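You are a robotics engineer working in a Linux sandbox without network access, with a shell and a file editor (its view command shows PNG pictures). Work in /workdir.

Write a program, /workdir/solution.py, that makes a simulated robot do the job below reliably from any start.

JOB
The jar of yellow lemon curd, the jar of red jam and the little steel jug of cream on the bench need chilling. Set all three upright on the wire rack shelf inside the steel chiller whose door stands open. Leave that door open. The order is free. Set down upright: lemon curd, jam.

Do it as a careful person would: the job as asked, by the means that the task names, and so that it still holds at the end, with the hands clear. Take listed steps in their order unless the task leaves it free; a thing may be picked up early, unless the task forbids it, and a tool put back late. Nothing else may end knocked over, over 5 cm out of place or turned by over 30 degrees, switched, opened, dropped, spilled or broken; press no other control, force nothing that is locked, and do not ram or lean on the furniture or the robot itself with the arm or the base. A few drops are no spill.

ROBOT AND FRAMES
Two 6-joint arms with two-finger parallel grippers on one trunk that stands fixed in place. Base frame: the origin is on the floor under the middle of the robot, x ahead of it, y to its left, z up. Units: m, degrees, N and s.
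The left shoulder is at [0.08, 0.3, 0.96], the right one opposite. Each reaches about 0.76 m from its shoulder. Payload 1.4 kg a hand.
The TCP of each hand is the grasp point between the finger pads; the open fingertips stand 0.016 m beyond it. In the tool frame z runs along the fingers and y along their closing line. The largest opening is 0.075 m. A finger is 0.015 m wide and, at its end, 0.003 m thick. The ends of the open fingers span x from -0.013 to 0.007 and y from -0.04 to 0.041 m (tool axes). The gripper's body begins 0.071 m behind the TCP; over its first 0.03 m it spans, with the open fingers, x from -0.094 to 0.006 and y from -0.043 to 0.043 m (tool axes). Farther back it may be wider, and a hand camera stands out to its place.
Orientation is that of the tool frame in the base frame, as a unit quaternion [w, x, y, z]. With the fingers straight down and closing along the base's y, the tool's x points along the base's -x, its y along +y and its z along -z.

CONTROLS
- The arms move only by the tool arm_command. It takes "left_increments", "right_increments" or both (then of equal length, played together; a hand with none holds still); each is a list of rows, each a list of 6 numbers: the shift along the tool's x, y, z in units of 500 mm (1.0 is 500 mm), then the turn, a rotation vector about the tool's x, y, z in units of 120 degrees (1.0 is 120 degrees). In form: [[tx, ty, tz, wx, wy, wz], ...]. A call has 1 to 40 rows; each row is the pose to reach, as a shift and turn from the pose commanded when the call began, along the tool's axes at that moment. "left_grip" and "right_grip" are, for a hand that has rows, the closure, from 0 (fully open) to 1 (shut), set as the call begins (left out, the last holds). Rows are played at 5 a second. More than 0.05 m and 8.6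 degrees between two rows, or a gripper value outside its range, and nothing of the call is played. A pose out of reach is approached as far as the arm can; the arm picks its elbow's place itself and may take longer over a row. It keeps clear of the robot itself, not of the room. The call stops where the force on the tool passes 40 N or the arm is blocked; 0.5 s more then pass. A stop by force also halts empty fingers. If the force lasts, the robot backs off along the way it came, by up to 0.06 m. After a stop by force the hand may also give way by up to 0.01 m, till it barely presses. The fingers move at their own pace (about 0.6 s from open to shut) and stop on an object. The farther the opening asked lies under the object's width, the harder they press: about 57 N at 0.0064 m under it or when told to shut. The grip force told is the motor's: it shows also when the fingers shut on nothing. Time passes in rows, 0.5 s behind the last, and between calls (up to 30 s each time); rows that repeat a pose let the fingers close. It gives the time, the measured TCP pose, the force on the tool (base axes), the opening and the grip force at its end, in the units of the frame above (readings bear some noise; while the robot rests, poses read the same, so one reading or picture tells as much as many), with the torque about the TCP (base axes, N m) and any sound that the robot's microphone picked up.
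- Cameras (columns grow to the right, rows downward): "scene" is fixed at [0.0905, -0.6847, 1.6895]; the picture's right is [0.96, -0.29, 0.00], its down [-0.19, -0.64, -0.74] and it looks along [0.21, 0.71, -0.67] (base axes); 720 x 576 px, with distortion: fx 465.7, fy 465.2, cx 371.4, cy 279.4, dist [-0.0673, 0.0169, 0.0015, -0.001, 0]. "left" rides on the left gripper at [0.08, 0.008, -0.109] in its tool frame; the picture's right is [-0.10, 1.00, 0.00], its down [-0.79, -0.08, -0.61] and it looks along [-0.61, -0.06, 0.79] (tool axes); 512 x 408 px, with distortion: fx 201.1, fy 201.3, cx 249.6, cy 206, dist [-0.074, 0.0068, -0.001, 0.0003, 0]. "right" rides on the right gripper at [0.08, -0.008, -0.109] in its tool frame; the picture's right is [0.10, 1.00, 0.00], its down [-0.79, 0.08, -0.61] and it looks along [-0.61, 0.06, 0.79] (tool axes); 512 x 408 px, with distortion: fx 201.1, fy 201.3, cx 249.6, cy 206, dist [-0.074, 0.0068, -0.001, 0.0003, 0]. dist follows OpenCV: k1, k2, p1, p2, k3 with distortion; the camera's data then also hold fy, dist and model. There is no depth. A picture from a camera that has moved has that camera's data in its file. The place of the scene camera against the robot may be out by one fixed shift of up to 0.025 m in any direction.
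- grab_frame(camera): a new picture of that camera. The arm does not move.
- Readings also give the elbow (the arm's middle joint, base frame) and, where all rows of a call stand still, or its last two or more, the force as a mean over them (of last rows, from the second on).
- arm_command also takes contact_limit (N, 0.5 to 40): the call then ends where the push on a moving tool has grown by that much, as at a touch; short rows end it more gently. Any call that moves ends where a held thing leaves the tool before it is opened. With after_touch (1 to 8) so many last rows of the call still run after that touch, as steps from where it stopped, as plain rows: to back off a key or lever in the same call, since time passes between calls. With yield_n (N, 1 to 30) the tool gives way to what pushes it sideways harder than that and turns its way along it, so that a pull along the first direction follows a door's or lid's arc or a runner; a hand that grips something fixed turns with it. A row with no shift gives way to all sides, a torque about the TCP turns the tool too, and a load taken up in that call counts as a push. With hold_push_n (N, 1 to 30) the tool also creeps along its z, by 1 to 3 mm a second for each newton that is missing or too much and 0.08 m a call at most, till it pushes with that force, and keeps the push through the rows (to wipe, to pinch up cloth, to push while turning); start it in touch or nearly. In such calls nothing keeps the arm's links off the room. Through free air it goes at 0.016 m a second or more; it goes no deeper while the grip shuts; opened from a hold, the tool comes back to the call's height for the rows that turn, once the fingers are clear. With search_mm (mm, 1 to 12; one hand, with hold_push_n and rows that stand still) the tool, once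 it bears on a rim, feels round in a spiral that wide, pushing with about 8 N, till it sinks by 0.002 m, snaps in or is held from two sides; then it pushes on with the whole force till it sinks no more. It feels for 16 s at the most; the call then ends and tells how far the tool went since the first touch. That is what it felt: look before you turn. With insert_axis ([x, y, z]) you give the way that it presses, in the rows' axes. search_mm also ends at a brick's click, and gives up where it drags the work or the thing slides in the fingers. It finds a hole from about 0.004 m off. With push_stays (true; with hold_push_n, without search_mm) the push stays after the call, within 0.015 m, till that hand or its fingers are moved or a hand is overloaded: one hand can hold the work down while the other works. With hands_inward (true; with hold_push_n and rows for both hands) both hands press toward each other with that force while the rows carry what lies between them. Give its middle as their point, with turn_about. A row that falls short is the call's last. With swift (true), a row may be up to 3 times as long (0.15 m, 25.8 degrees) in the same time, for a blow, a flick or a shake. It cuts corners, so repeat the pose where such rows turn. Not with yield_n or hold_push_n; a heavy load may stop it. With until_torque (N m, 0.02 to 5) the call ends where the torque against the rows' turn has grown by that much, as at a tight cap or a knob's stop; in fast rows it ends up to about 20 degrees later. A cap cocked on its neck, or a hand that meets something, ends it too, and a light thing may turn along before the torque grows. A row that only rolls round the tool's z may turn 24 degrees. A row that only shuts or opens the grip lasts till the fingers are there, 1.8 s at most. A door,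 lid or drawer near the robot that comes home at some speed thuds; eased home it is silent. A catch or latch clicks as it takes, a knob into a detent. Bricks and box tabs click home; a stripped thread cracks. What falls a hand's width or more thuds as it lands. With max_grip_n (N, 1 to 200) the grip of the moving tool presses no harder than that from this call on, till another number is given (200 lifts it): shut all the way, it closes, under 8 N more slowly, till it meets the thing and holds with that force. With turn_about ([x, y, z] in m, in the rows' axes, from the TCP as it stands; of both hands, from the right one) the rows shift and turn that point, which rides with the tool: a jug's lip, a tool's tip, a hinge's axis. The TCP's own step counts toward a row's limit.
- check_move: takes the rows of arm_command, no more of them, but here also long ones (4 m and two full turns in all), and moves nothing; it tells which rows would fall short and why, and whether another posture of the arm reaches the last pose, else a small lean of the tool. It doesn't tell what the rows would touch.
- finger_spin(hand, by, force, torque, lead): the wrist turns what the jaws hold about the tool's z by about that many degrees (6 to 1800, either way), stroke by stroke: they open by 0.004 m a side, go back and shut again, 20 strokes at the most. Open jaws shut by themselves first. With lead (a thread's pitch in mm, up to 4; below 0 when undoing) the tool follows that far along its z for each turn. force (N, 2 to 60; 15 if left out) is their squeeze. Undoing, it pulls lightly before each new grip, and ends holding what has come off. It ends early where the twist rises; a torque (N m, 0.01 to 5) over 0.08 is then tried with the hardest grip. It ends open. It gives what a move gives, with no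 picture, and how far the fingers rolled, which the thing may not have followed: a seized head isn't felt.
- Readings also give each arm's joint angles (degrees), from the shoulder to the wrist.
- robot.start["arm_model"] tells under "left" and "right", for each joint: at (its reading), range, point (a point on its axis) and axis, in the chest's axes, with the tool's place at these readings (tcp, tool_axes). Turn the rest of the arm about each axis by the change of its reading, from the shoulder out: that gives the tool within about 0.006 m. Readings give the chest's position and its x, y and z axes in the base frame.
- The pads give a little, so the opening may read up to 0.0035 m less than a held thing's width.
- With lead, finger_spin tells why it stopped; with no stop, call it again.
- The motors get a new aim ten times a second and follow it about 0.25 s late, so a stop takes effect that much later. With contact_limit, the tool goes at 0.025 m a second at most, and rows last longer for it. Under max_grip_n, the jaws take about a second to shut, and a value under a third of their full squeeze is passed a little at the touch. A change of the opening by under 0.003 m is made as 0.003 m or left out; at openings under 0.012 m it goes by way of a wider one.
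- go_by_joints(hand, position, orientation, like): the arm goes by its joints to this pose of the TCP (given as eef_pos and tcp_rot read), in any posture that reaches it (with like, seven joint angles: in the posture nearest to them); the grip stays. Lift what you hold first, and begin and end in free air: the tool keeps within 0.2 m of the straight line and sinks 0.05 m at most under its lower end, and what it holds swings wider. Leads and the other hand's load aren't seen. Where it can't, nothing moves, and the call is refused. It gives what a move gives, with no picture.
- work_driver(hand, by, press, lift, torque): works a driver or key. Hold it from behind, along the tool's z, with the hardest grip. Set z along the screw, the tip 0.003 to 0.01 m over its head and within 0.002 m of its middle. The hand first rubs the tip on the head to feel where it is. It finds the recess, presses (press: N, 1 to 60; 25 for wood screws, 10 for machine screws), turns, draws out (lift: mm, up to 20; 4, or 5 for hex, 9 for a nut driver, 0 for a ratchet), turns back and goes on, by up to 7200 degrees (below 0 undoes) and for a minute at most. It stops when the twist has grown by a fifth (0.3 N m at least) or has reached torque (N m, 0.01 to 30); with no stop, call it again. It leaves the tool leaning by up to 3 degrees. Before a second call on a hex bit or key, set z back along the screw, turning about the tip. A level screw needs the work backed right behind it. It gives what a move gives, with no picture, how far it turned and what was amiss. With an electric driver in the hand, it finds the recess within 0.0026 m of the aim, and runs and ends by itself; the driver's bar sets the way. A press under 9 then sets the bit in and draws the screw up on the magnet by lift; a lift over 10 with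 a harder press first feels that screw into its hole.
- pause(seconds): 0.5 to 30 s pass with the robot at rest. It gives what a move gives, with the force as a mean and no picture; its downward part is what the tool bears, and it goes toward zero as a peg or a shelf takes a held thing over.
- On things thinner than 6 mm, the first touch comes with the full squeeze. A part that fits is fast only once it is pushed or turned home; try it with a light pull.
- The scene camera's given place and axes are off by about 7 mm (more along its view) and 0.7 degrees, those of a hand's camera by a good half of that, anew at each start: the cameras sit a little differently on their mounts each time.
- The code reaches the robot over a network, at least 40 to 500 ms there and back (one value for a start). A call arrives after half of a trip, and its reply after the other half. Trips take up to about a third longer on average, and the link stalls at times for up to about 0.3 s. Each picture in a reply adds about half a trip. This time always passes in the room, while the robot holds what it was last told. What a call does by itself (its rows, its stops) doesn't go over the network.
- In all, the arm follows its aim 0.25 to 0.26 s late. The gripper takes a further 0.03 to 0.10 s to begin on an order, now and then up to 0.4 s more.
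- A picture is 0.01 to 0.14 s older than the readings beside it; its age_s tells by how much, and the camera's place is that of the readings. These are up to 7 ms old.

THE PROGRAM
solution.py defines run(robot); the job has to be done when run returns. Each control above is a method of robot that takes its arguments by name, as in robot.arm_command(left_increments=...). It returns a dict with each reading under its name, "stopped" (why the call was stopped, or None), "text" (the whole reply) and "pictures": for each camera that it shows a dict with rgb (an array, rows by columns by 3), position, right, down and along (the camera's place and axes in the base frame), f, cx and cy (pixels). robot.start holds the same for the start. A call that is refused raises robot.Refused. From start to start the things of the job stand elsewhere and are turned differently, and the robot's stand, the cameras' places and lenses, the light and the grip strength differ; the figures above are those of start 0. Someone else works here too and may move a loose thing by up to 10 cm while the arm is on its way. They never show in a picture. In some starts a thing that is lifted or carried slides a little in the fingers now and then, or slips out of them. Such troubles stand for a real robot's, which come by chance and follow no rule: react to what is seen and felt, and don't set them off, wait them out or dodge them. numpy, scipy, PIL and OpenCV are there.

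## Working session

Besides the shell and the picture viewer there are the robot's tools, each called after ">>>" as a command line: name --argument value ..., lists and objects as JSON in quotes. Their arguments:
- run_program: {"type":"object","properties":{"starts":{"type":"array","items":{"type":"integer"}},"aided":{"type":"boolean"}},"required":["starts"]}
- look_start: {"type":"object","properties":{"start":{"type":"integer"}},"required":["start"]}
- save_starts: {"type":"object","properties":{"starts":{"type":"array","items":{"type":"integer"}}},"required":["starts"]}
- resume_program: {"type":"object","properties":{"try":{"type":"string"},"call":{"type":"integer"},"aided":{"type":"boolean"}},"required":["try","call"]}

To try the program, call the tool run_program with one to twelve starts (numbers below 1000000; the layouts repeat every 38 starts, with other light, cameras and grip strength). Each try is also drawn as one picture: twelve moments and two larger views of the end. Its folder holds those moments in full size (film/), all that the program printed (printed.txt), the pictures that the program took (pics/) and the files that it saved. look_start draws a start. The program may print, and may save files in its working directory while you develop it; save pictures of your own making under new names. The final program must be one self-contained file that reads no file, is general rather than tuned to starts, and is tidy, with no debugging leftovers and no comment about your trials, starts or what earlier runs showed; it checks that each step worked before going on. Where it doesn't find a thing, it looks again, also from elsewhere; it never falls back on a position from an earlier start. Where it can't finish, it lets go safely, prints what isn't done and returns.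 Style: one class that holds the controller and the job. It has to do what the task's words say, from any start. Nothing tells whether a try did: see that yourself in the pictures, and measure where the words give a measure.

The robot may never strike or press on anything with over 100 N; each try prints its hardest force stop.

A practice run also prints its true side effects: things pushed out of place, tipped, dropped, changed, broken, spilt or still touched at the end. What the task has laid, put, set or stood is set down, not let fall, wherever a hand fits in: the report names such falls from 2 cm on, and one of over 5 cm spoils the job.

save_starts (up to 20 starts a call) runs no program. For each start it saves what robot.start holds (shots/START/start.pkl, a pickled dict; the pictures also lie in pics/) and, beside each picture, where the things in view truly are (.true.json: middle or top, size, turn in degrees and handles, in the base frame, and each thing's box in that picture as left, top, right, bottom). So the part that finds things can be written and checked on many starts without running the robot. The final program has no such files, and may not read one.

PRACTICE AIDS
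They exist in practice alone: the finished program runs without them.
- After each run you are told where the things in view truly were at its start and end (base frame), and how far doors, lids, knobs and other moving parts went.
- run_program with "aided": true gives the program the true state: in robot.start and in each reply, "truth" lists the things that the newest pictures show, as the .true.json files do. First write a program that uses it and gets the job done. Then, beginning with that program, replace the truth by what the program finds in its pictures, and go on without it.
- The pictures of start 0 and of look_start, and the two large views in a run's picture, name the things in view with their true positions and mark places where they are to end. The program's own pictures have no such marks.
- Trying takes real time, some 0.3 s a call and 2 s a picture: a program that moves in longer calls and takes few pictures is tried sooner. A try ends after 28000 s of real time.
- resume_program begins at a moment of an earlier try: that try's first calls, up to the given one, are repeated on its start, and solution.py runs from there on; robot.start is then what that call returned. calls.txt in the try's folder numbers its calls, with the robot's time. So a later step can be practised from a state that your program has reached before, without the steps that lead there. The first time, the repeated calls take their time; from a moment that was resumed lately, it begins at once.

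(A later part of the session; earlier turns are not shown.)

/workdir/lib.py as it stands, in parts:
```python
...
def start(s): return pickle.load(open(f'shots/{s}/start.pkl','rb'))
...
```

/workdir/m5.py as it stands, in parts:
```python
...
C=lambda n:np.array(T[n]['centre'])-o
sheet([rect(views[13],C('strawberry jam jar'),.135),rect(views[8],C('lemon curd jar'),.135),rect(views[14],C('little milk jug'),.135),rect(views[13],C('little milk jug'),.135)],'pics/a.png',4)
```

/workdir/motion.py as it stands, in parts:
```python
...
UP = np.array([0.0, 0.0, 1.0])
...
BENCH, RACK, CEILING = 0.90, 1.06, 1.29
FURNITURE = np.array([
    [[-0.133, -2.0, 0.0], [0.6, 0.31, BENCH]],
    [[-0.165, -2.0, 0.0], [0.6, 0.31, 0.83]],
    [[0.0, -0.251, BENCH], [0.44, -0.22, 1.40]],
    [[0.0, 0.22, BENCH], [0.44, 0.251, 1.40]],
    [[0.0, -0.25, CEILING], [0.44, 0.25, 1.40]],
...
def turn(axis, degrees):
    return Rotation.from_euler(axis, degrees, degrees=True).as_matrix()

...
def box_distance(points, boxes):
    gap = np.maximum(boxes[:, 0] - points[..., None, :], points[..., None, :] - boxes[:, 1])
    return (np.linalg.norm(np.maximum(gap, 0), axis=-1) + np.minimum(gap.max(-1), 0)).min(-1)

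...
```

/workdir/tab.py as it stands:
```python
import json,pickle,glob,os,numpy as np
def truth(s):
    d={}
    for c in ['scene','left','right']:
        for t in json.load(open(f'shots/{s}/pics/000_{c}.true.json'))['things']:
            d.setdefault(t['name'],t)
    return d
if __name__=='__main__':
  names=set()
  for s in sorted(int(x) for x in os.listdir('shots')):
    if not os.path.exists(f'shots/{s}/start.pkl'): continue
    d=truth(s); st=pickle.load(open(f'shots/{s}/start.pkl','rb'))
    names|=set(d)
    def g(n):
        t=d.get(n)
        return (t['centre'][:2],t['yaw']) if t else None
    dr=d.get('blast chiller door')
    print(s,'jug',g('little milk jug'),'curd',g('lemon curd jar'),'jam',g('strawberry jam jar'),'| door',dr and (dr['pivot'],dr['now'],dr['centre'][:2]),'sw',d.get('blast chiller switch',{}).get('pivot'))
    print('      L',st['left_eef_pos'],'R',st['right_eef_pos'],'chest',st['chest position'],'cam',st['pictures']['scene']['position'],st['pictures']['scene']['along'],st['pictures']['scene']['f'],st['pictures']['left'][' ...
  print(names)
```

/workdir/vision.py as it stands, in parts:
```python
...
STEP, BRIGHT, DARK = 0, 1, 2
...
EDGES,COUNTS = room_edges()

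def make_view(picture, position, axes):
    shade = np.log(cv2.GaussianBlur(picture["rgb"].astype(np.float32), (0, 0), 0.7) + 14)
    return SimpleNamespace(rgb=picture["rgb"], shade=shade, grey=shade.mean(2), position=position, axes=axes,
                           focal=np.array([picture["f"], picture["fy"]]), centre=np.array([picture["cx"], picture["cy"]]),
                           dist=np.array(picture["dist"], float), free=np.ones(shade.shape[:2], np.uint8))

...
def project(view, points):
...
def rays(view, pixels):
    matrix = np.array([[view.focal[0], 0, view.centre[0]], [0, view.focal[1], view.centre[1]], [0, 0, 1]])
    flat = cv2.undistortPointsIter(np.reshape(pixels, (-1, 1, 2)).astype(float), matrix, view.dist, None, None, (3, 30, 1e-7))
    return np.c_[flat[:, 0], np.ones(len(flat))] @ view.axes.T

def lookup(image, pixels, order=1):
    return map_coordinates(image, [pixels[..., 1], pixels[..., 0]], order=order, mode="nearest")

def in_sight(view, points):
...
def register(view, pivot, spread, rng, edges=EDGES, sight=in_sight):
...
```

```bash
cd /workdir; sed -i 's/^STARTS=.*/STARTS=[s for s in range(38) if s!=34]; ALL=[s for s in range(76) if s%38!=34]/' lib.py
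cat > detect.py <<'E'
from vision import *
from motion import turn, UP, BENCH, RACK
SWITCHES = {"green": np.array([-0.005, -0.17, 1.346]), "red": np.array([0.025, -0.75, 1.346])}
JAR = SimpleNamespace(radius=0.038, height=0.115, walls=[(0.0325, 0.101, 0.0325, 0.114, 5), (0.0378, 0.01, 0.0378, 0.076, 6)],
                      rims=[(0.0325, 0.115, True, 14), (0.0325, 0.099, False, 14), (0.036, 0.001, False, 6)])
JUG = SimpleNamespace(radius=0.027, height=0.06, walls=[(0.0265, 0.004, 0.0229, 0.058, 10)],
                      rims=[(0.0225, 0.06, True, 12), (0.0265, 0.0, False, 14)])
SHAPES = {"lemon curd": JAR, "jam": JAR, "jug": JUG}
BINS = 12

def ramp(value, low, high):
    return np.clip((value - low) / (high - low), 0, 1)

def add_features(view):
    y, x = np.mgrid[-5:6, -5:6]
    answers = []
    for angle in np.arange(BINS) * np.pi / BINS:
        along, across = x * np.cos(angle) + y * np.sin(angle), y * np.cos(angle) - x * np.sin(angle)
        kernel = across * np.exp(-0.5 * (across / 0.8) ** 2 - 0.5 * (along / 1.8) ** 2)
        slopes = cv2.filter2D(view.shade, -1, 2 * kernel / np.abs(kernel).sum())
        answers.append(np.sqrt((slopes ** 2).mean(2)))
    answers = np.array(answers)
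    answers = np.maximum(answers - 1.3 * np.roll(answers, BINS // 2, 0) - 0.012, 0)
    view.sharp = np.sqrt(answers / (answers + 0.25))
    wide = [cv2.GaussianBlur(cv2.dilate(layer, np.ones((3, 3))), (0, 0), 0.8) for layer in answers / (answers + 0.05)]
    view.wide = np.array([layer - cv2.blur(layer, (21, 21)) for layer in wide])
    red, green, blue = view.shade.transpose(2, 0, 1)
    ruddy, warm = red - green, green - blue
    ruddy, warm = ruddy - np.median(ruddy), warm - np.median(warm)
    view.gold = ramp(warm, 0.15, 0.4) * ramp(ruddy, 0.0, 0.08) * ramp(ruddy, 0.55, 0.4)
    view.red = ramp(ruddy, 0.25, 0.5) * ramp(warm, 0.3, 0.1)
    view.green = ramp(ruddy, -0.25, -0.5)
    view.yellow = ramp(warm, 0.3, 0.6) * ramp(ruddy, 0.2, 0.1)
    return view

def edge_answer(view, layers, points, tangents, order=0):
    pixels = project(view, points)
    heading = project(view, points + 1e-3 * tangents) - pixels
    bins = np.rint(np.arctan2(heading[..., 1], heading[..., 0]) / np.pi * BINS) % BINS
    return map_coordinates(layers, [bins, pixels[..., 1], pixels[..., 0]], order=order)

def find_chiller(picture, position, axes, rng):
    view = add_features(make_view(picture, position, axes))
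    edges = EDGES[EDGES[:, 6] == STEP]
    guesses = []
    for colour, switch in SWITCHES.items():
        _, _, stats, centres = cv2.connectedComponentsWithStats((getattr(view, colour) > 0.9).astype(np.uint8))
        for area, pixel in zip(stats[1:, 4], centres[1:]):
            ray = rays(view, pixel)[0]
            for drop in np.arange(-0.03, 0.031, 0.01):
                distance = (switch[2] + drop - position[2]) / ray[2]
                if not (distance > 0.1 and 1e-4 < area * (distance / view.focal[0]) ** 2 < 1.2e-3):
                    continue
                for yaw in np.arange(-90, 90, 2.0):
                    spin = turn("z", -yaw)
                    guess = SimpleNamespace(**{**vars(view), "position": switch - spin @ (distance * ray), "axes": spin @ axes})
                    if guess.position[0] < -0.02:
                        guesses.append((edge_answer(guess, view.wide, edges[:, :3], edges[:, 3:6]).sum(), guess))
    best = None
    for _, guess in sorted(guesses, key=lambda pair: -pair[0])[:4]:
        fit, _, match, count = register(guess, SWITCHES["green"], np.array([0.015] * 3 + [0.012, 0.012, 0.025]), rng)
        if match > 0.25 and (best is None or match * count > best[0]):
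            best = match * count, fit, match
    if best is None:
        return None
    spin = axes @ best[1].axes.T
    room = turn("z", np.degrees(np.arctan2(spin[1, 0] - spin[0, 1], spin[0, 0] + spin[1, 1])))
    return room, (position - room @ best[1].position) * [1, 1, 0], best[1], best[2]

def around(view, feet, radius, height, angle):
    """Points on upright circles about the feet, at angles from the side that faces the camera."""
    to_camera = view.position - feet
    angle = np.arctan2(to_camera[:, 1], to_camera[:, 0])[:, None] + angle
    outward = np.stack([np.cos(angle), np.sin(angle), 0 * angle], -1)
    return feet[:, None] + np.reshape(radius, (-1, 1)) * outward + np.reshape(height, (-1, 1)) * UP, outward

def outline(view, feet, shape):
    distance = np.linalg.norm((view.position - feet)[:, :2], axis=1, keepdims=True)
    points, tangents = [], []
    for r0, z0, r1, z1, count in shape.walls:
        for side in (-1, 1):
            radius = np.linspace(r0, r1, count)
            wall, outward = around(view, feet, radius, np.linspace(z0, z1, count), side * np.arccos(np.minimum(radius / distance, 1)))
            points.append(wall)
            tangents.append(UP + outward * (r1 - r0) / (z1 - z0))
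    for radius, height, is_top, count in shape.rims:
        angle = np.linspace(-1.25, 1.25, count)
        if is_top and view.position[2] > feet[0, 2] + height:
            angle = np.r_[angle, angle + np.pi]
        rim, outward = around(view, feet, radius, height, angle)
        points.append(rim)
        tangents.append(np.cross(UP, outward))
    return np.concatenate(points, 1), np.concatenate(tangents, 1)

def likeness(view, name, feet):
    points, tangents = outline(view, feet, SHAPES[name])
    seen = in_sight(view, points[:, ::6]).mean(1)
    pixels = project(view, points)
    score = (edge_answer(view, view.wide, points, tangents) * lookup(view.free, pixels, 0)).mean(1)
    if name != "jug":
        angle = np.linspace(-1, 1, 5)
        lid = project(view, around(view, feet, 0.0325, np.repeat([0.104, 0.112], 5), np.tile(angle, 2))[0])
        body = project(view, around(view, feet, 0.036, np.repeat([0.02, 0.04, 0.06], 5), np.tile(angle, 3))[0])
        filling = view.red if name == "jam" else np.maximum(view.yellow, view.green)
        score = score + 0.6 * np.sqrt(lookup(view.gold, lid, 0).mean(1) * lookup(filling, body, 0).mean(1)) - 0.25
    return score * np.minimum(1.3 * seen, 1), seen

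def grid(centre, reach, step):
    x, y = np.meshgrid(*[np.arange(-r, r + step / 2, step) for r in np.broadcast_to(reach, 2)])
    return centre + np.stack([x.ravel(), y.ravel(), 0 * x.ravel()], 1)

def sharpen(views, name, foot):
    for reach, step in ((0.008, 0.001), (0.001, 0.00025)):
        feet = grid(foot, reach, step)
        score = 0
        for view in views:
            points, tangents = outline(view, feet, SHAPES[name])
            score = score + (edge_answer(view, view.sharp, points, tangents, 1) * lookup(view.free, project(view, points), 0)).mean(1)
        foot = feet[np.argmax(score)]
    return foot
E
cat > t2.py <<'E'
from detect import *
from hv import draw
import lib,time,pickle
from motion import box_distance,FURNITURE
np.set_printoptions(precision=3,suppress=True,linewidth=170)
NAMES={'lemon curd':'lemon curd jar','jam':'strawberry jam jar','jug':'little milk jug'}
def truefoot(T,name,yaw,o):
    t=T[NAMES[name]]; c=np.array(t['centre']); c[2]=t['foot_top_z'][0]
    if name=='jug': a=np.radians(t['yaw']); c-=0.0095*np.array([np.cos(a),np.sin(a),0])
    return turn('z',-np.degrees(yaw))@(c-o)
def cam(p):
    A=np.array([p['right'],p['down'],p['along']]).T; u,_,v=np.linalg.svd(A); return np.array(p['position']),u@v
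if __name__=='__main__':
  F=grid(np.array([-0.015,-0.27,0.9]),(0.105,0.48),0.003); F=F[box_distance(F+[0,0,.06],FURNITURE)>0.02]
  for s in lib.ALL:
    p=lib.start(s)['pictures']['scene']; t=time.time(); r=find_chiller(p,*cam(p),np.random.default_rng(0)); yaw,o=lib.room(s)
    if r is None: print(s,'NONE'); continue
    R,org,v,q=r; out=f"{s} yaw {np.degrees(np.arctan2(R[1,0],R[0,0])-yaw):.1f} o {((org-o)[:2]*1e3).round()} q {q:.2f} t {time.time()-t:.1f}"
    for n in NAMES:
        sc,seen=likeness(v,n,F); f=sharpen([v],n,F[np.argmax(sc)]); e=f-truefoot(lib.truth(s),n,yaw,o); out+=f" | {np.linalg.norm(e)*1e3:.0f} {sc.max():.2f}/{sc[np.linalg.norm(F-f,axis=1)>.03].max():.2f}"
    print(out,f'{time.time()-t:.1f}',flush=True)
E
python3 t2.py
```

```text
0 yaw -0.1 o [ 1. 10.] q 0.47 t 2.5 | 3 0.52/0.32 | 2 0.53/0.26 | 183 0.37/0.31 4.7
1 yaw -0.7 o [25. -8.] q 0.54 t 2.4 | 1 0.54/0.19 | 1 0.52/0.21 | 2 0.33/0.28 4.4
2 yaw 0.4 o [ 5. -3.] q 0.54 t 1.9 | 2 0.50/0.26 | 2 0.55/0.21 | 1 0.33/0.27 4.0
3 yaw 0.1 o [-1. 11.] q 0.52 t 2.3 | 2 0.55/0.30 | 3 0.51/0.25 | 1 0.36/0.25 4.3
4 yaw -0.7 o [11.  6.] q 0.49 t 2.1 | 4 0.41/0.23 | 1 0.49/0.30 | 3 0.35/0.20 4.0
5 yaw 0.2 o [-2. -3.] q 0.47 t 1.5 | 4 0.50/0.18 | 1 0.51/0.21 | 3 0.34/0.20 3.5
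6 yaw 0.3 o [-11. -11.] q 0.55 t 2.1 | 1 0.63/0.30 | 1 0.30/0.18 | 161 0.28/0.23 4.0
7 yaw 0.3 o [ 9. -8.] q 0.55 t 1.7 | 1 0.55/0.25 | 1 0.51/0.34 | 1 0.40/0.21 3.7
8 yaw -0.1 o [ 1. -2.] q 0.53 t 2.2 | 4 0.57/0.19 | 2 0.55/0.26 | 148 0.34/0.24 4.1
9 yaw 0.7 o [-6. -8.] q 0.54 t 1.7 | 1 0.54/0.20 | 2 0.49/0.34 | 1 0.32/0.24 3.9
10 yaw 0.4 o [-6. -8.] q 0.53 t 1.6 | 5 0.48/0.22 | 5 0.34/0.12 | 7 0.36/0.28 3.6
11 yaw 0.5 o [-1.  8.] q 0.56 t 2.2 | 1 0.57/0.19 | 0 0.48/0.28 | 243 0.27/0.27 4.2
12 yaw 0.0 o [10.  3.] q 0.62 t 3.0 | 1 0.50/0.11 | 1 0.59/0.33 | 1 0.34/0.24 5.1
13 yaw 0.7 o [2. 2.] q 0.58 t 1.8 | 1 0.14/0.09 | 2 0.01/-0.00 | 1 0.35/0.21 4.1
14 yaw 0.1 o [-3.  4.] q 0.60 t 1.5 | 2 0.59/0.24 | 1 0.56/0.26 | 1 0.30/0.25 3.3
15 yaw 0.4 o [6. 2.] q 0.52 t 1.6 | 0 0.52/0.25 | 1 0.41/0.13 | 1 0.26/0.21 3.4
16 yaw -0.3 o [ 0. -1.] q 0.61 t 1.8 | 0 0.48/0.24 | 1 0.29/0.21 | 1 0.25/0.23 3.7
17 yaw 0.0 o [-8. -5.] q 0.51 t 2.3 | 2 0.56/0.11 | 2 0.57/0.12 | 2 0.36/0.22 4.4
18 yaw -0.0 o [ 3. -5.] q 0.53 t 2.0 | 1 0.61/0.26 | 2 0.60/0.32 | 1 0.31/0.23 4.2
19 yaw -0.4 o [13.  1.] q 0.50 t 1.8 | 1 0.45/0.18 | 1 0.45/0.21 | 1 0.33/0.20 4.0
20 yaw -0.1 o [6. 4.] q 0.53 t 1.9 | 1 0.66/0.33 | 1 0.55/0.16 | 0 0.44/0.25 4.2
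21 yaw -0.4 o [ 2. -7.] q 0.54 t 2.8 | 5 0.59/0.31 | 8 0.56/0.22 | 5 0.30/0.29 4.9
22 yaw 0.1 o [-2. -9.] q 0.55 t 1.9 | 1 0.52/0.28 | 1 0.48/0.13 | 1 0.38/0.26 3.9
23 yaw 0.3 o [-3. -7.] q 0.50 t 1.7 | 0 0.51/0.21 | 3 0.29/0.12 | 0 0.36/0.26 3.8
24 yaw -0.4 o [ 4. -8.] q 0.56 t 2.8 | 0 0.61/0.10 | 1 0.40/0.15 | 1 0.34/0.24 5.0
25 yaw -0.2 o [5. 1.] q 0.58 t 1.8 | 1 0.55/0.35 | 260 0.12/0.06 | 1 0.43/0.20 4.0
26 yaw -0.2 o [  5. -14.] q 0.54 t 2.1 | 4 0.49/0.27 | 3 0.25/0.17 | 1 0.35/0.26 4.1
27 yaw 0.1 o [7. 5.] q 0.55 t 2.2 | 2 0.53/0.29 | 262 0.13/-0.03 | 2 0.25/0.23 4.1
28 yaw -0.0 o [  3. -10.] q 0.51 t 2.0 | 1 0.59/0.26 | 1 0.20/0.11 | 3 0.24/0.18 4.0
29 yaw 0.1 o [-5.  8.] q 0.52 t 2.0 | 1 0.57/0.27 | 1 0.29/0.08 | 1 0.31/0.21 4.0
30 yaw 0.9 o [-9. -4.] q 0.55 t 2.3 | 1 0.55/0.37 | 1 0.47/0.18 | 1 0.41/0.19 4.0
31 yaw 0.1 o [-1.  9.] q 0.45 t 1.4 | 1 0.23/0.07 | 2 0.39/0.21 | 3 0.28/0.24 2.9
32 yaw -0.4 o [-2.  4.] q 0.61 t 2.3 | 1 0.50/0.25 | 2 0.54/0.24 | 2 0.32/0.28 3.9
33 yaw 0.3 o [5. 7.] q 0.59 t 2.3 | 255 0.13/0.05 | 3 0.48/0.28 | 3 0.38/0.25 4.1
35 yaw 0.2 o [-5. -2.] q 0.57 t 2.1 | 1 0.54/0.28 | 1 0.49/0.13 | 232 0.27/0.19 4.1
36 yaw -0.0 o [ 1. -4.] q 0.59 t 1.8 | 1 0.58/0.31 | 1 0.52/0.29 | 2 0.36/0.25 3.9
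37 yaw -0.4 o [9. 9.] q 0.55 t 2.0 | 0 0.50/0.24 | 1 0.40/0.18 | 2 0.36/0.32 4.0
38 yaw 0.3 o [-9.  1.] q 0.52 t 2.2 | 2 0.64/0.23 | 2 0.57/0.28 | 2 0.35/0.29 4.1
39 yaw -0.3 o [13. -8.] q 0.55 t 1.9 | 3 0.51/0.22 | 1 0.59/0.24 | 1 0.36/0.26 3.8
40 yaw 0.5 o [10.  3.] q 0.52 t 2.0 | 2 0.49/0.27 | 2 0.55/0.22 | 1 0.34/0.27 4.4
41 yaw 0.6 o [0. 0.] q 0.59 t 2.1 | 1 0.34/0.26 | 1 0.53/0.19 | 2 0.36/0.23 4.4
42 yaw 0.2 o [ 1. -5.] q 0.55 t 2.1 | 3 0.43/0.26 | 1 0.53/0.31 | 1 0.34/0.22 4.2
43 yaw 0.0 o [ 5. -7.] q 0.49 t 1.6 | 2 0.57/0.24 | 2 0.48/0.23 | 1 0.35/0.20 3.5
44 yaw 0.2 o [-5.  8.] q 0.60 t 2.4 | 0 0.58/0.32 | 2 0.33/0.11 | 4 0.31/0.20 4.5
45 yaw 0.3 o [ 3. -1.] q 0.50 t 2.0 | 2 0.47/0.26 | 4 0.51/0.36 | 1 0.29/0.25 3.7
46 NONE
47 yaw -0.1 o [-12.  -2.] q 0.51 t 1.6 | 1 0.51/0.25 | 2 0.41/0.22 | 2 0.28/0.22 3.6
48 yaw 0.2 o [8. 5.] q 0.55 t 1.8 | 1 0.44/0.28 | 1 0.42/0.15 | 1 0.42/0.25 3.9
49 yaw 0.0 o [-6. -4.] q 0.56 t 2.2 | 2 0.43/0.12 | 3 0.58/0.32 | 1 0.30/0.25 4.2
50 yaw 0.5 o [-2.  8.] q 0.56 t 2.2 | 2 0.53/0.33 | 2 0.59/0.39 | 1 0.37/0.29 4.3
51 yaw 0.5 o [-14. -11.] q 0.51 t 1.4 | 1 0.48/0.21 | 1 0.20/0.08 | 2 0.32/0.20 3.5
52 yaw 0.3 o [ 4. 10.] q 0.58 t 2.1 | 3 0.57/0.24 | 2 0.59/0.32 | 242 0.29/0.27 4.1
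53 yaw 0.4 o [-3. -6.] q 0.55 t 1.7 | 1 0.52/0.12 | 291 0.10/-0.07 | 0 0.36/0.23 3.7
54 yaw 0.2 o [4. 0.] q 0.55 t 2.0 | 301 0.11/0.07 | 1 0.49/0.25 | 1 0.29/0.23 4.0
55 yaw -0.3 o [9. 4.] q 0.51 t 1.6 | 1 0.51/0.27 | 0 0.40/0.22 | 3 0.35/0.25 3.7
56 yaw 0.1 o [  0. -15.] q 0.54 t 2.7 | 3 0.58/0.24 | 1 0.62/0.29 | 2 0.34/0.22 4.6
57 yaw 0.4 o [ 6. -4.] q 0.63 t 1.9 | 5 0.30/0.17 | 1 0.47/0.18 | 2 0.32/0.22 3.8
58 yaw 0.1 o [  6. -16.] q 0.49 t 1.5 | 1 0.50/0.23 | 0 0.35/0.11 | 2 0.32/0.22 3.5
59 yaw -0.5 o [ 4. -3.] q 0.53 t 1.5 | 3 0.48/0.36 | 2 0.53/0.10 | 77 0.19/0.18 3.6
60 yaw 0.1 o [-6. -1.] q 0.50 t 1.8 | 1 0.46/0.23 | 250 0.09/-0.00 | 2 0.34/0.19 3.8
61 yaw 0.7 o [ -8. -11.] q 0.53 t 2.0 | 0 0.52/0.23 | 1 0.14/0.11 | 1 0.34/0.24 4.0
62 yaw 0.5 o [ 0. -1.] q 0.55 t 1.6 | 1 0.49/0.24 | 258 0.11/0.10 | 1 0.38/0.19 3.6
63 yaw -0.1 o [ 3. -5.] q 0.46 t 1.6 | 0 0.45/0.38 | 261 0.16/0.06 | 2 0.37/0.23 3.7
64 yaw -0.4 o [ 6. 10.] q 0.51 t 1.7 | 2 0.50/0.27 | 2 0.54/0.20 | 2 0.29/0.24 3.8
65 yaw 0.4 o [-2.  6.] q 0.58 t 2.2 | 1 0.54/0.34 | 1 0.39/0.11 | 0 0.29/0.22 4.1
66 yaw 0.0 o [ 1. -3.] q 0.57 t 1.8 | 2 0.58/0.36 | 0 0.17/0.12 | 1 0.36/0.21 3.7
67 yaw -0.0 o [-6. -1.] q 0.56 t 1.7 | 2 0.60/0.27 | 2 0.22/0.11 | 1 0.28/0.18 3.7
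68 yaw -0.6 o [  2. -11.] q 0.44 t 2.3 | 287 0.10/0.06 | 2 0.42/0.25 | 0 0.44/0.21 4.3
69 yaw 0.0 o [ 3. -5.] q 0.61 t 2.2 | 2 0.27/0.07 | 1 0.40/0.22 | 324 0.25/0.23 4.2
70 yaw -0.5 o [ 3. -5.] q 0.61 t 3.0 | 1 0.53/0.32 | 2 0.56/0.23 | 2 0.34/0.23 4.7
71 yaw 0.2 o [-1.  5.] q 0.52 t 2.4 | 3 0.52/0.30 | 5 0.57/0.19 | 2 0.38/0.27 4.1
73 yaw 0.4 o [-14.   3.] q 0.55 t 2.2 | 4 0.53/0.29 | 2 0.54/0.06 | 230 0.24/0.20 4.2
74 yaw -0.1 o [ 5. -2.] q 0.52 t 2.0 | 3 0.59/0.33 | 2 0.48/0.30 | 1 0.28/0.22 4.0
75 yaw 1.4 o [-20.  16.] q 0.54 t 2.4 | 1 0.47/0.24 | 1 0.15/0.12 | 2 0.30/0.26 4.0
```

```bash
cd /workdir && ls && cat motion.py
```

```text
ba.pkl
ba.py
ba2.pkl
ba2.py
crop.py
detect.py
fitroom.py
hv.py
kin.py
lib.py
m2.py
m3.py
m4.py
m5.py
motion.py
ov.py
pics
runs
sheet.py
shots
solution.py
start0
t1.py
t2.py
tab.py
vision.py
import numpy as np
from scipy.spatial.transform import Rotation

UP = np.array([0.0, 0.0, 1.0])
SIDE = {"left": 1, "right": -1}
LEVEL_TOOL = np.array([[0.0, 0, 1], [0, 1, 0], [-1, 0, 0]])
JOINT_LOW = np.array([-145.0, -88, 14, -88, -88, -118])
JOINT_HIGH = np.array([145.0, 118, 175, 88, 88, 118])
UPPER_ARM, FOREARM = 0.264, 0.2522
BENCH, RACK, CEILING = 0.90, 1.06, 1.29
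FURNITURE = np.array([
    [[-0.133, -2.0, 0.0], [0.6, 0.31, BENCH]],
    [[-0.165, -2.0, 0.0], [0.6, 0.31, 0.83]],
    [[0.0, -0.251, BENCH], [0.44, -0.22, 1.40]],
    [[0.0, 0.22, BENCH], [0.44, 0.251, 1.40]],
    [[0.0, -0.25, CEILING], [0.44, 0.25, 1.40]],
    [[0.0, -0.25, BENCH], [0.44, 0.25, 0.95]],
    [[0.012, -0.22, 1.052], [0.44, 0.22, RACK]],
    [[-0.02, -0.19, 1.32], [0.0, -0.15, 1.37]],
    [[-0.533, 0.214, 0.92], [-0.033, 0.31, CEILING]],
    [[-2.0, 0.30, 0.0], [0.6, 0.6, 2.0]],
    [[0.008, -0.84, BENCH], [0.5, -0.331, 1.40]],
    [[-0.045, -0.81, 1.03], [0.01, -0.75, 1.28]],
])

def turn(axis, degrees):
    return Rotation.from_euler(axis, degrees, degrees=True).as_matrix()

def tool_axes(heading, pitch):
    return turn("ZY", np.stack([heading, pitch], -1)) @ LEVEL_TOOL

def hand_balls(hand, opening):
    side, half = 0.008 * SIDE[hand], opening / 2
    balls = [(-0.0435, 0, z, 0.032) for z in (-0.105, -0.14, -0.175)]
    balls += [(x, y, -0.079, 0.014) for x in (-0.008, -0.044, -0.08) for y in (-0.029, 0, 0.029)]
    balls += [(x, side, -0.12, 0.01) for x in (0.015, 0.04, 0.062)] + [(0.089, side, -0.121, 0.02)]
    for s in (-1, 1):
        balls += [(-0.002, s * (half + 0.002), 0.01, 0.006), (-0.004, s * (half + 0.003), -0.006, 0.008),
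                  (-0.008, s * (half + 0.006), -0.028, 0.012), (-0.034, s * (half + 0.006), -0.036, 0.011)]
        balls += [(x, s * (half + 0.012), -0.057, 0.014) for x in (-0.008, -0.032, -0.056, -0.08)]
    return np.array(balls)

def arm_posture(hand, position, axes):
    z = axes[:, :, 2]
    wrist = position - 0.1666 * z - 0.0435 * axes[:, :, 0]
    foot = np.array([0.06, 0.3 * SIDE[hand], 0.96])
    swing = np.arctan2(wrist[:, 1] - foot[1], wrist[:, 0] - foot[0])
    out = np.stack([np.cos(swing), np.sin(swing), 0 * swing], 1)
    across = np.cross(UP, out)
    def along(angle):
        return np.sin(angle)[:, None] * out + np.cos(angle)[:, None] * UP
    slope = np.arctan2((z * out).sum(1), z[:, 2]) % (2 * np.pi)
    wag = np.arcsin(np.clip((z * across).sum(1), -1, 1))
    wag_axis = along(slope + np.pi / 2)
    roll = np.arctan2((np.cross(wag_axis, axes[:, :, 0]) * z).sum(1), (wag_axis * axes[:, :, 0]).sum(1))
    shoulder, bend = foot + 0.02 * out, wrist - 0.0739 * along(slope)
    reach, rise = ((bend - shoulder) * out).sum(1), bend[:, 2] - shoulder[:, 2]
    span = np.hypot(reach, rise)
    fold = np.arccos(np.clip((span ** 2 - UPPER_ARM ** 2 - FOREARM ** 2) / (2 * UPPER_ARM * FOREARM), -1, 1))
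    lift = np.arctan2(reach, rise) - np.arctan2(FOREARM * np.sin(fold), UPPER_ARM + FOREARM * np.cos(fold))
    fold = fold + np.radians(13.76)
    joints = np.degrees(np.stack([swing, lift, fold, slope - lift - fold, wag, roll], 1))
    slack = 0.004 * np.minimum(joints - JOINT_LOW, JOINT_HIGH - joints).min(1)
    slack = np.minimum(slack, 2 * (UPPER_ARM + FOREARM - span))
    elbow = shoulder + UPPER_ARM * along(lift)
    knuckle = bend - 0.245 * along(lift + fold)
    centres = [shoulder + t * (elbow - shoulder) for t in (0.3, 0.55, 0.8, 1)]
    centres += [knuckle + t * (bend - knuckle) for t in (0, 0.25, 0.5, 0.75, 1)]
    centres += [wrist - 0.05 * wag_axis, wrist - 0.072 * wag_axis, (wrist + bend) / 2 - 0.04 * wag_axis]
    radii = np.array([0.042, 0.042, 0.047, 0.06, 0.06, 0.042, 0.042, 0.044, 0.046, 0.034, 0.034, 0.03])
    return joints, slack, np.stack(centres, 1), radii

def box_distance(points, boxes):
    gap = np.maximum(boxes[:, 0] - points[..., None, :], points[..., None, :] - boxes[:, 1])
    return (np.linalg.norm(np.maximum(gap, 0), axis=-1) + np.minimum(gap.max(-1), 0)).min(-1)

def post_distance(points, posts):
    radial = np.linalg.norm(points[..., None, :2] - posts[:, :2], axis=-1) - posts[:, 2]
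    above = points[..., None, 2] - posts[:, 3]
    return (np.hypot(np.maximum(radial, 0), np.maximum(above, 0)) + np.minimum(np.maximum(radial, above), 0)).min(-1)

class Arms:
    def __init__(self, robot):
        self.robot, self.state = robot, robot.start
        self.rng = np.random.default_rng(0)
        self.posts = []
    def read(self, hand):
        axes = Rotation.from_quat(np.roll(self.state[hand + "_tcp_rot"], -1)).as_matrix()
        return self.axes.T @ (np.array(self.state[hand + "_eef_pos"]) - self.origin), self.axes.T @ axes
    def pose(self, hand):
        position, axes = self.read(hand)
        heading = np.arctan2(-axes[0, 1], axes[1, 1])
        return np.r_[position, np.degrees([heading, np.arctan2(-axes[2, 2], -axes[2, 0])])]
    def body(self, hand, poses, opening=0.075):
        axes = self.axes @ tool_axes(poses[:, 3], poses[:, 4])
        position = poses[:, :3] @ self.axes.T + self.origin
        joints, slack, centres, radii = arm_posture(hand, position, axes)
        balls = hand_balls(hand, opening)
        centres = np.concatenate([centres, position[:, None] + balls[:, :3] @ axes.transpose(0, 2, 1)], 1)
        return slack, centres.astype(np.float32), np.r_[radii, balls[:, 3]]
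    def clearance(self, hand, poses):
        poses = np.atleast_2d(poses)
        slack, centres, radii = self.body(hand, poses)
        inside = (centres - self.origin) @ self.axes
        gap = box_distance(inside, FURNITURE)
        if self.posts:
            gap = np.minimum(gap, post_distance(inside, np.array(self.posts)))
        gap = np.minimum(gap, post_distance(centres, np.array([[-0.055, 0, 0.035, 1.7]])))
        gap[:, 3:] = np.minimum(gap[:, 3:], box_distance(centres[:, 3:], np.array([[[-0.12, -0.43, 0], [0.14, 0.43, 0.9]]])))
        gap[:, 8:] = np.minimum(gap[:, 8:], post_distance(centres[:, 8:], np.array([[0.06, y, 0.06, 1.0] for y in (-.3, .3)])))
        other = "left" if hand == "right" else "right"
        _, theirs, sizes = self.body(other, self.pose(other)[None])
        apart = np.linalg.norm(centres[:, ::2, None] - theirs[0, ::2], axis=-1) - sizes[::2] - 0.02
        gap[:, ::2] = np.minimum(gap[:, ::2], apart.min(-1))
        return np.minimum((gap - radii).min(1), slack)
    def route(self, hand, goal, margin=0.04):
        start = self.pose(hand)
        scale = np.array([1, 1, 1, 0.003, 0.003])
        def cost(vias, n):
            nodes = np.concatenate([np.broadcast_to(start, (len(vias), 1, 5)), vias, np.broadcast_to(goal, (len(vias), 1, 5))], 1)
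            t = ((np.arange(n) + 0.5) / n)[:, None]
            poses = nodes[:, :-1, None] * (1 - t) + nodes[:, 1:, None] * t
            gaps = self.clearance(hand, poses.reshape(-1, 5)).reshape(poses.shape[:3])
            length = np.linalg.norm(np.diff(nodes, axis=1) * scale, axis=-1)
            short = np.maximum(margin - gaps, 0) / margin
            return (length * (1 + 30 * (short ** 2).mean(-1))).sum(1) + 2 * short.max((1, 2)) ** 2, gaps.min((1, 2))
        best = np.linspace(start, goal, 4)[1:3]
        score, gap = cost(best[None], 14)
        if gap[0] < margin:
            for spread in (0.12, 0.12, 0.08, 0.08, 0.05, 0.03, 0.02):
                vias = best + spread / scale * self.rng.normal(size=(40, 2, 5)) * self.rng.uniform(0.2, 1, (40, 2, 1))
                vias[0] = best
                best = vias[np.argmin(cost(vias, 8)[0])]
            score, gap = cost(best[None], 25)
        return [*best, goal], gap[0]
    def follow(self, hand, poses, step=0.03, **options):
        nodes = [self.pose(hand), *poses]
        rows = []
        for a, b in zip(nodes, nodes[1:]):
            count = max(np.linalg.norm((b - a)[:3]) / step, np.linalg.norm((b - a)[3:]) / (200 * step))
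            rows.extend(np.linspace(a, b, int(count) + 2)[1:])
        rows.append(rows[-1])
        position, axes = self.read(hand)
        for first in range(0, len(rows), 40):
            part = np.array(rows[first:first + 40])
            aims = tool_axes(part[:, 3], part[:, 4])
            steps = np.c_[(part[:, :3] - position) @ axes / 0.5, Rotation.from_matrix(axes.T @ aims).as_rotvec(degrees=True) / 120]
            self.state = self.robot.arm_command(**{hand + "_increments": steps.tolist()}, **options)
            position, axes = part[-1, :3], aims[-1]
            if self.state["stopped"]:
                return False
        return True
```

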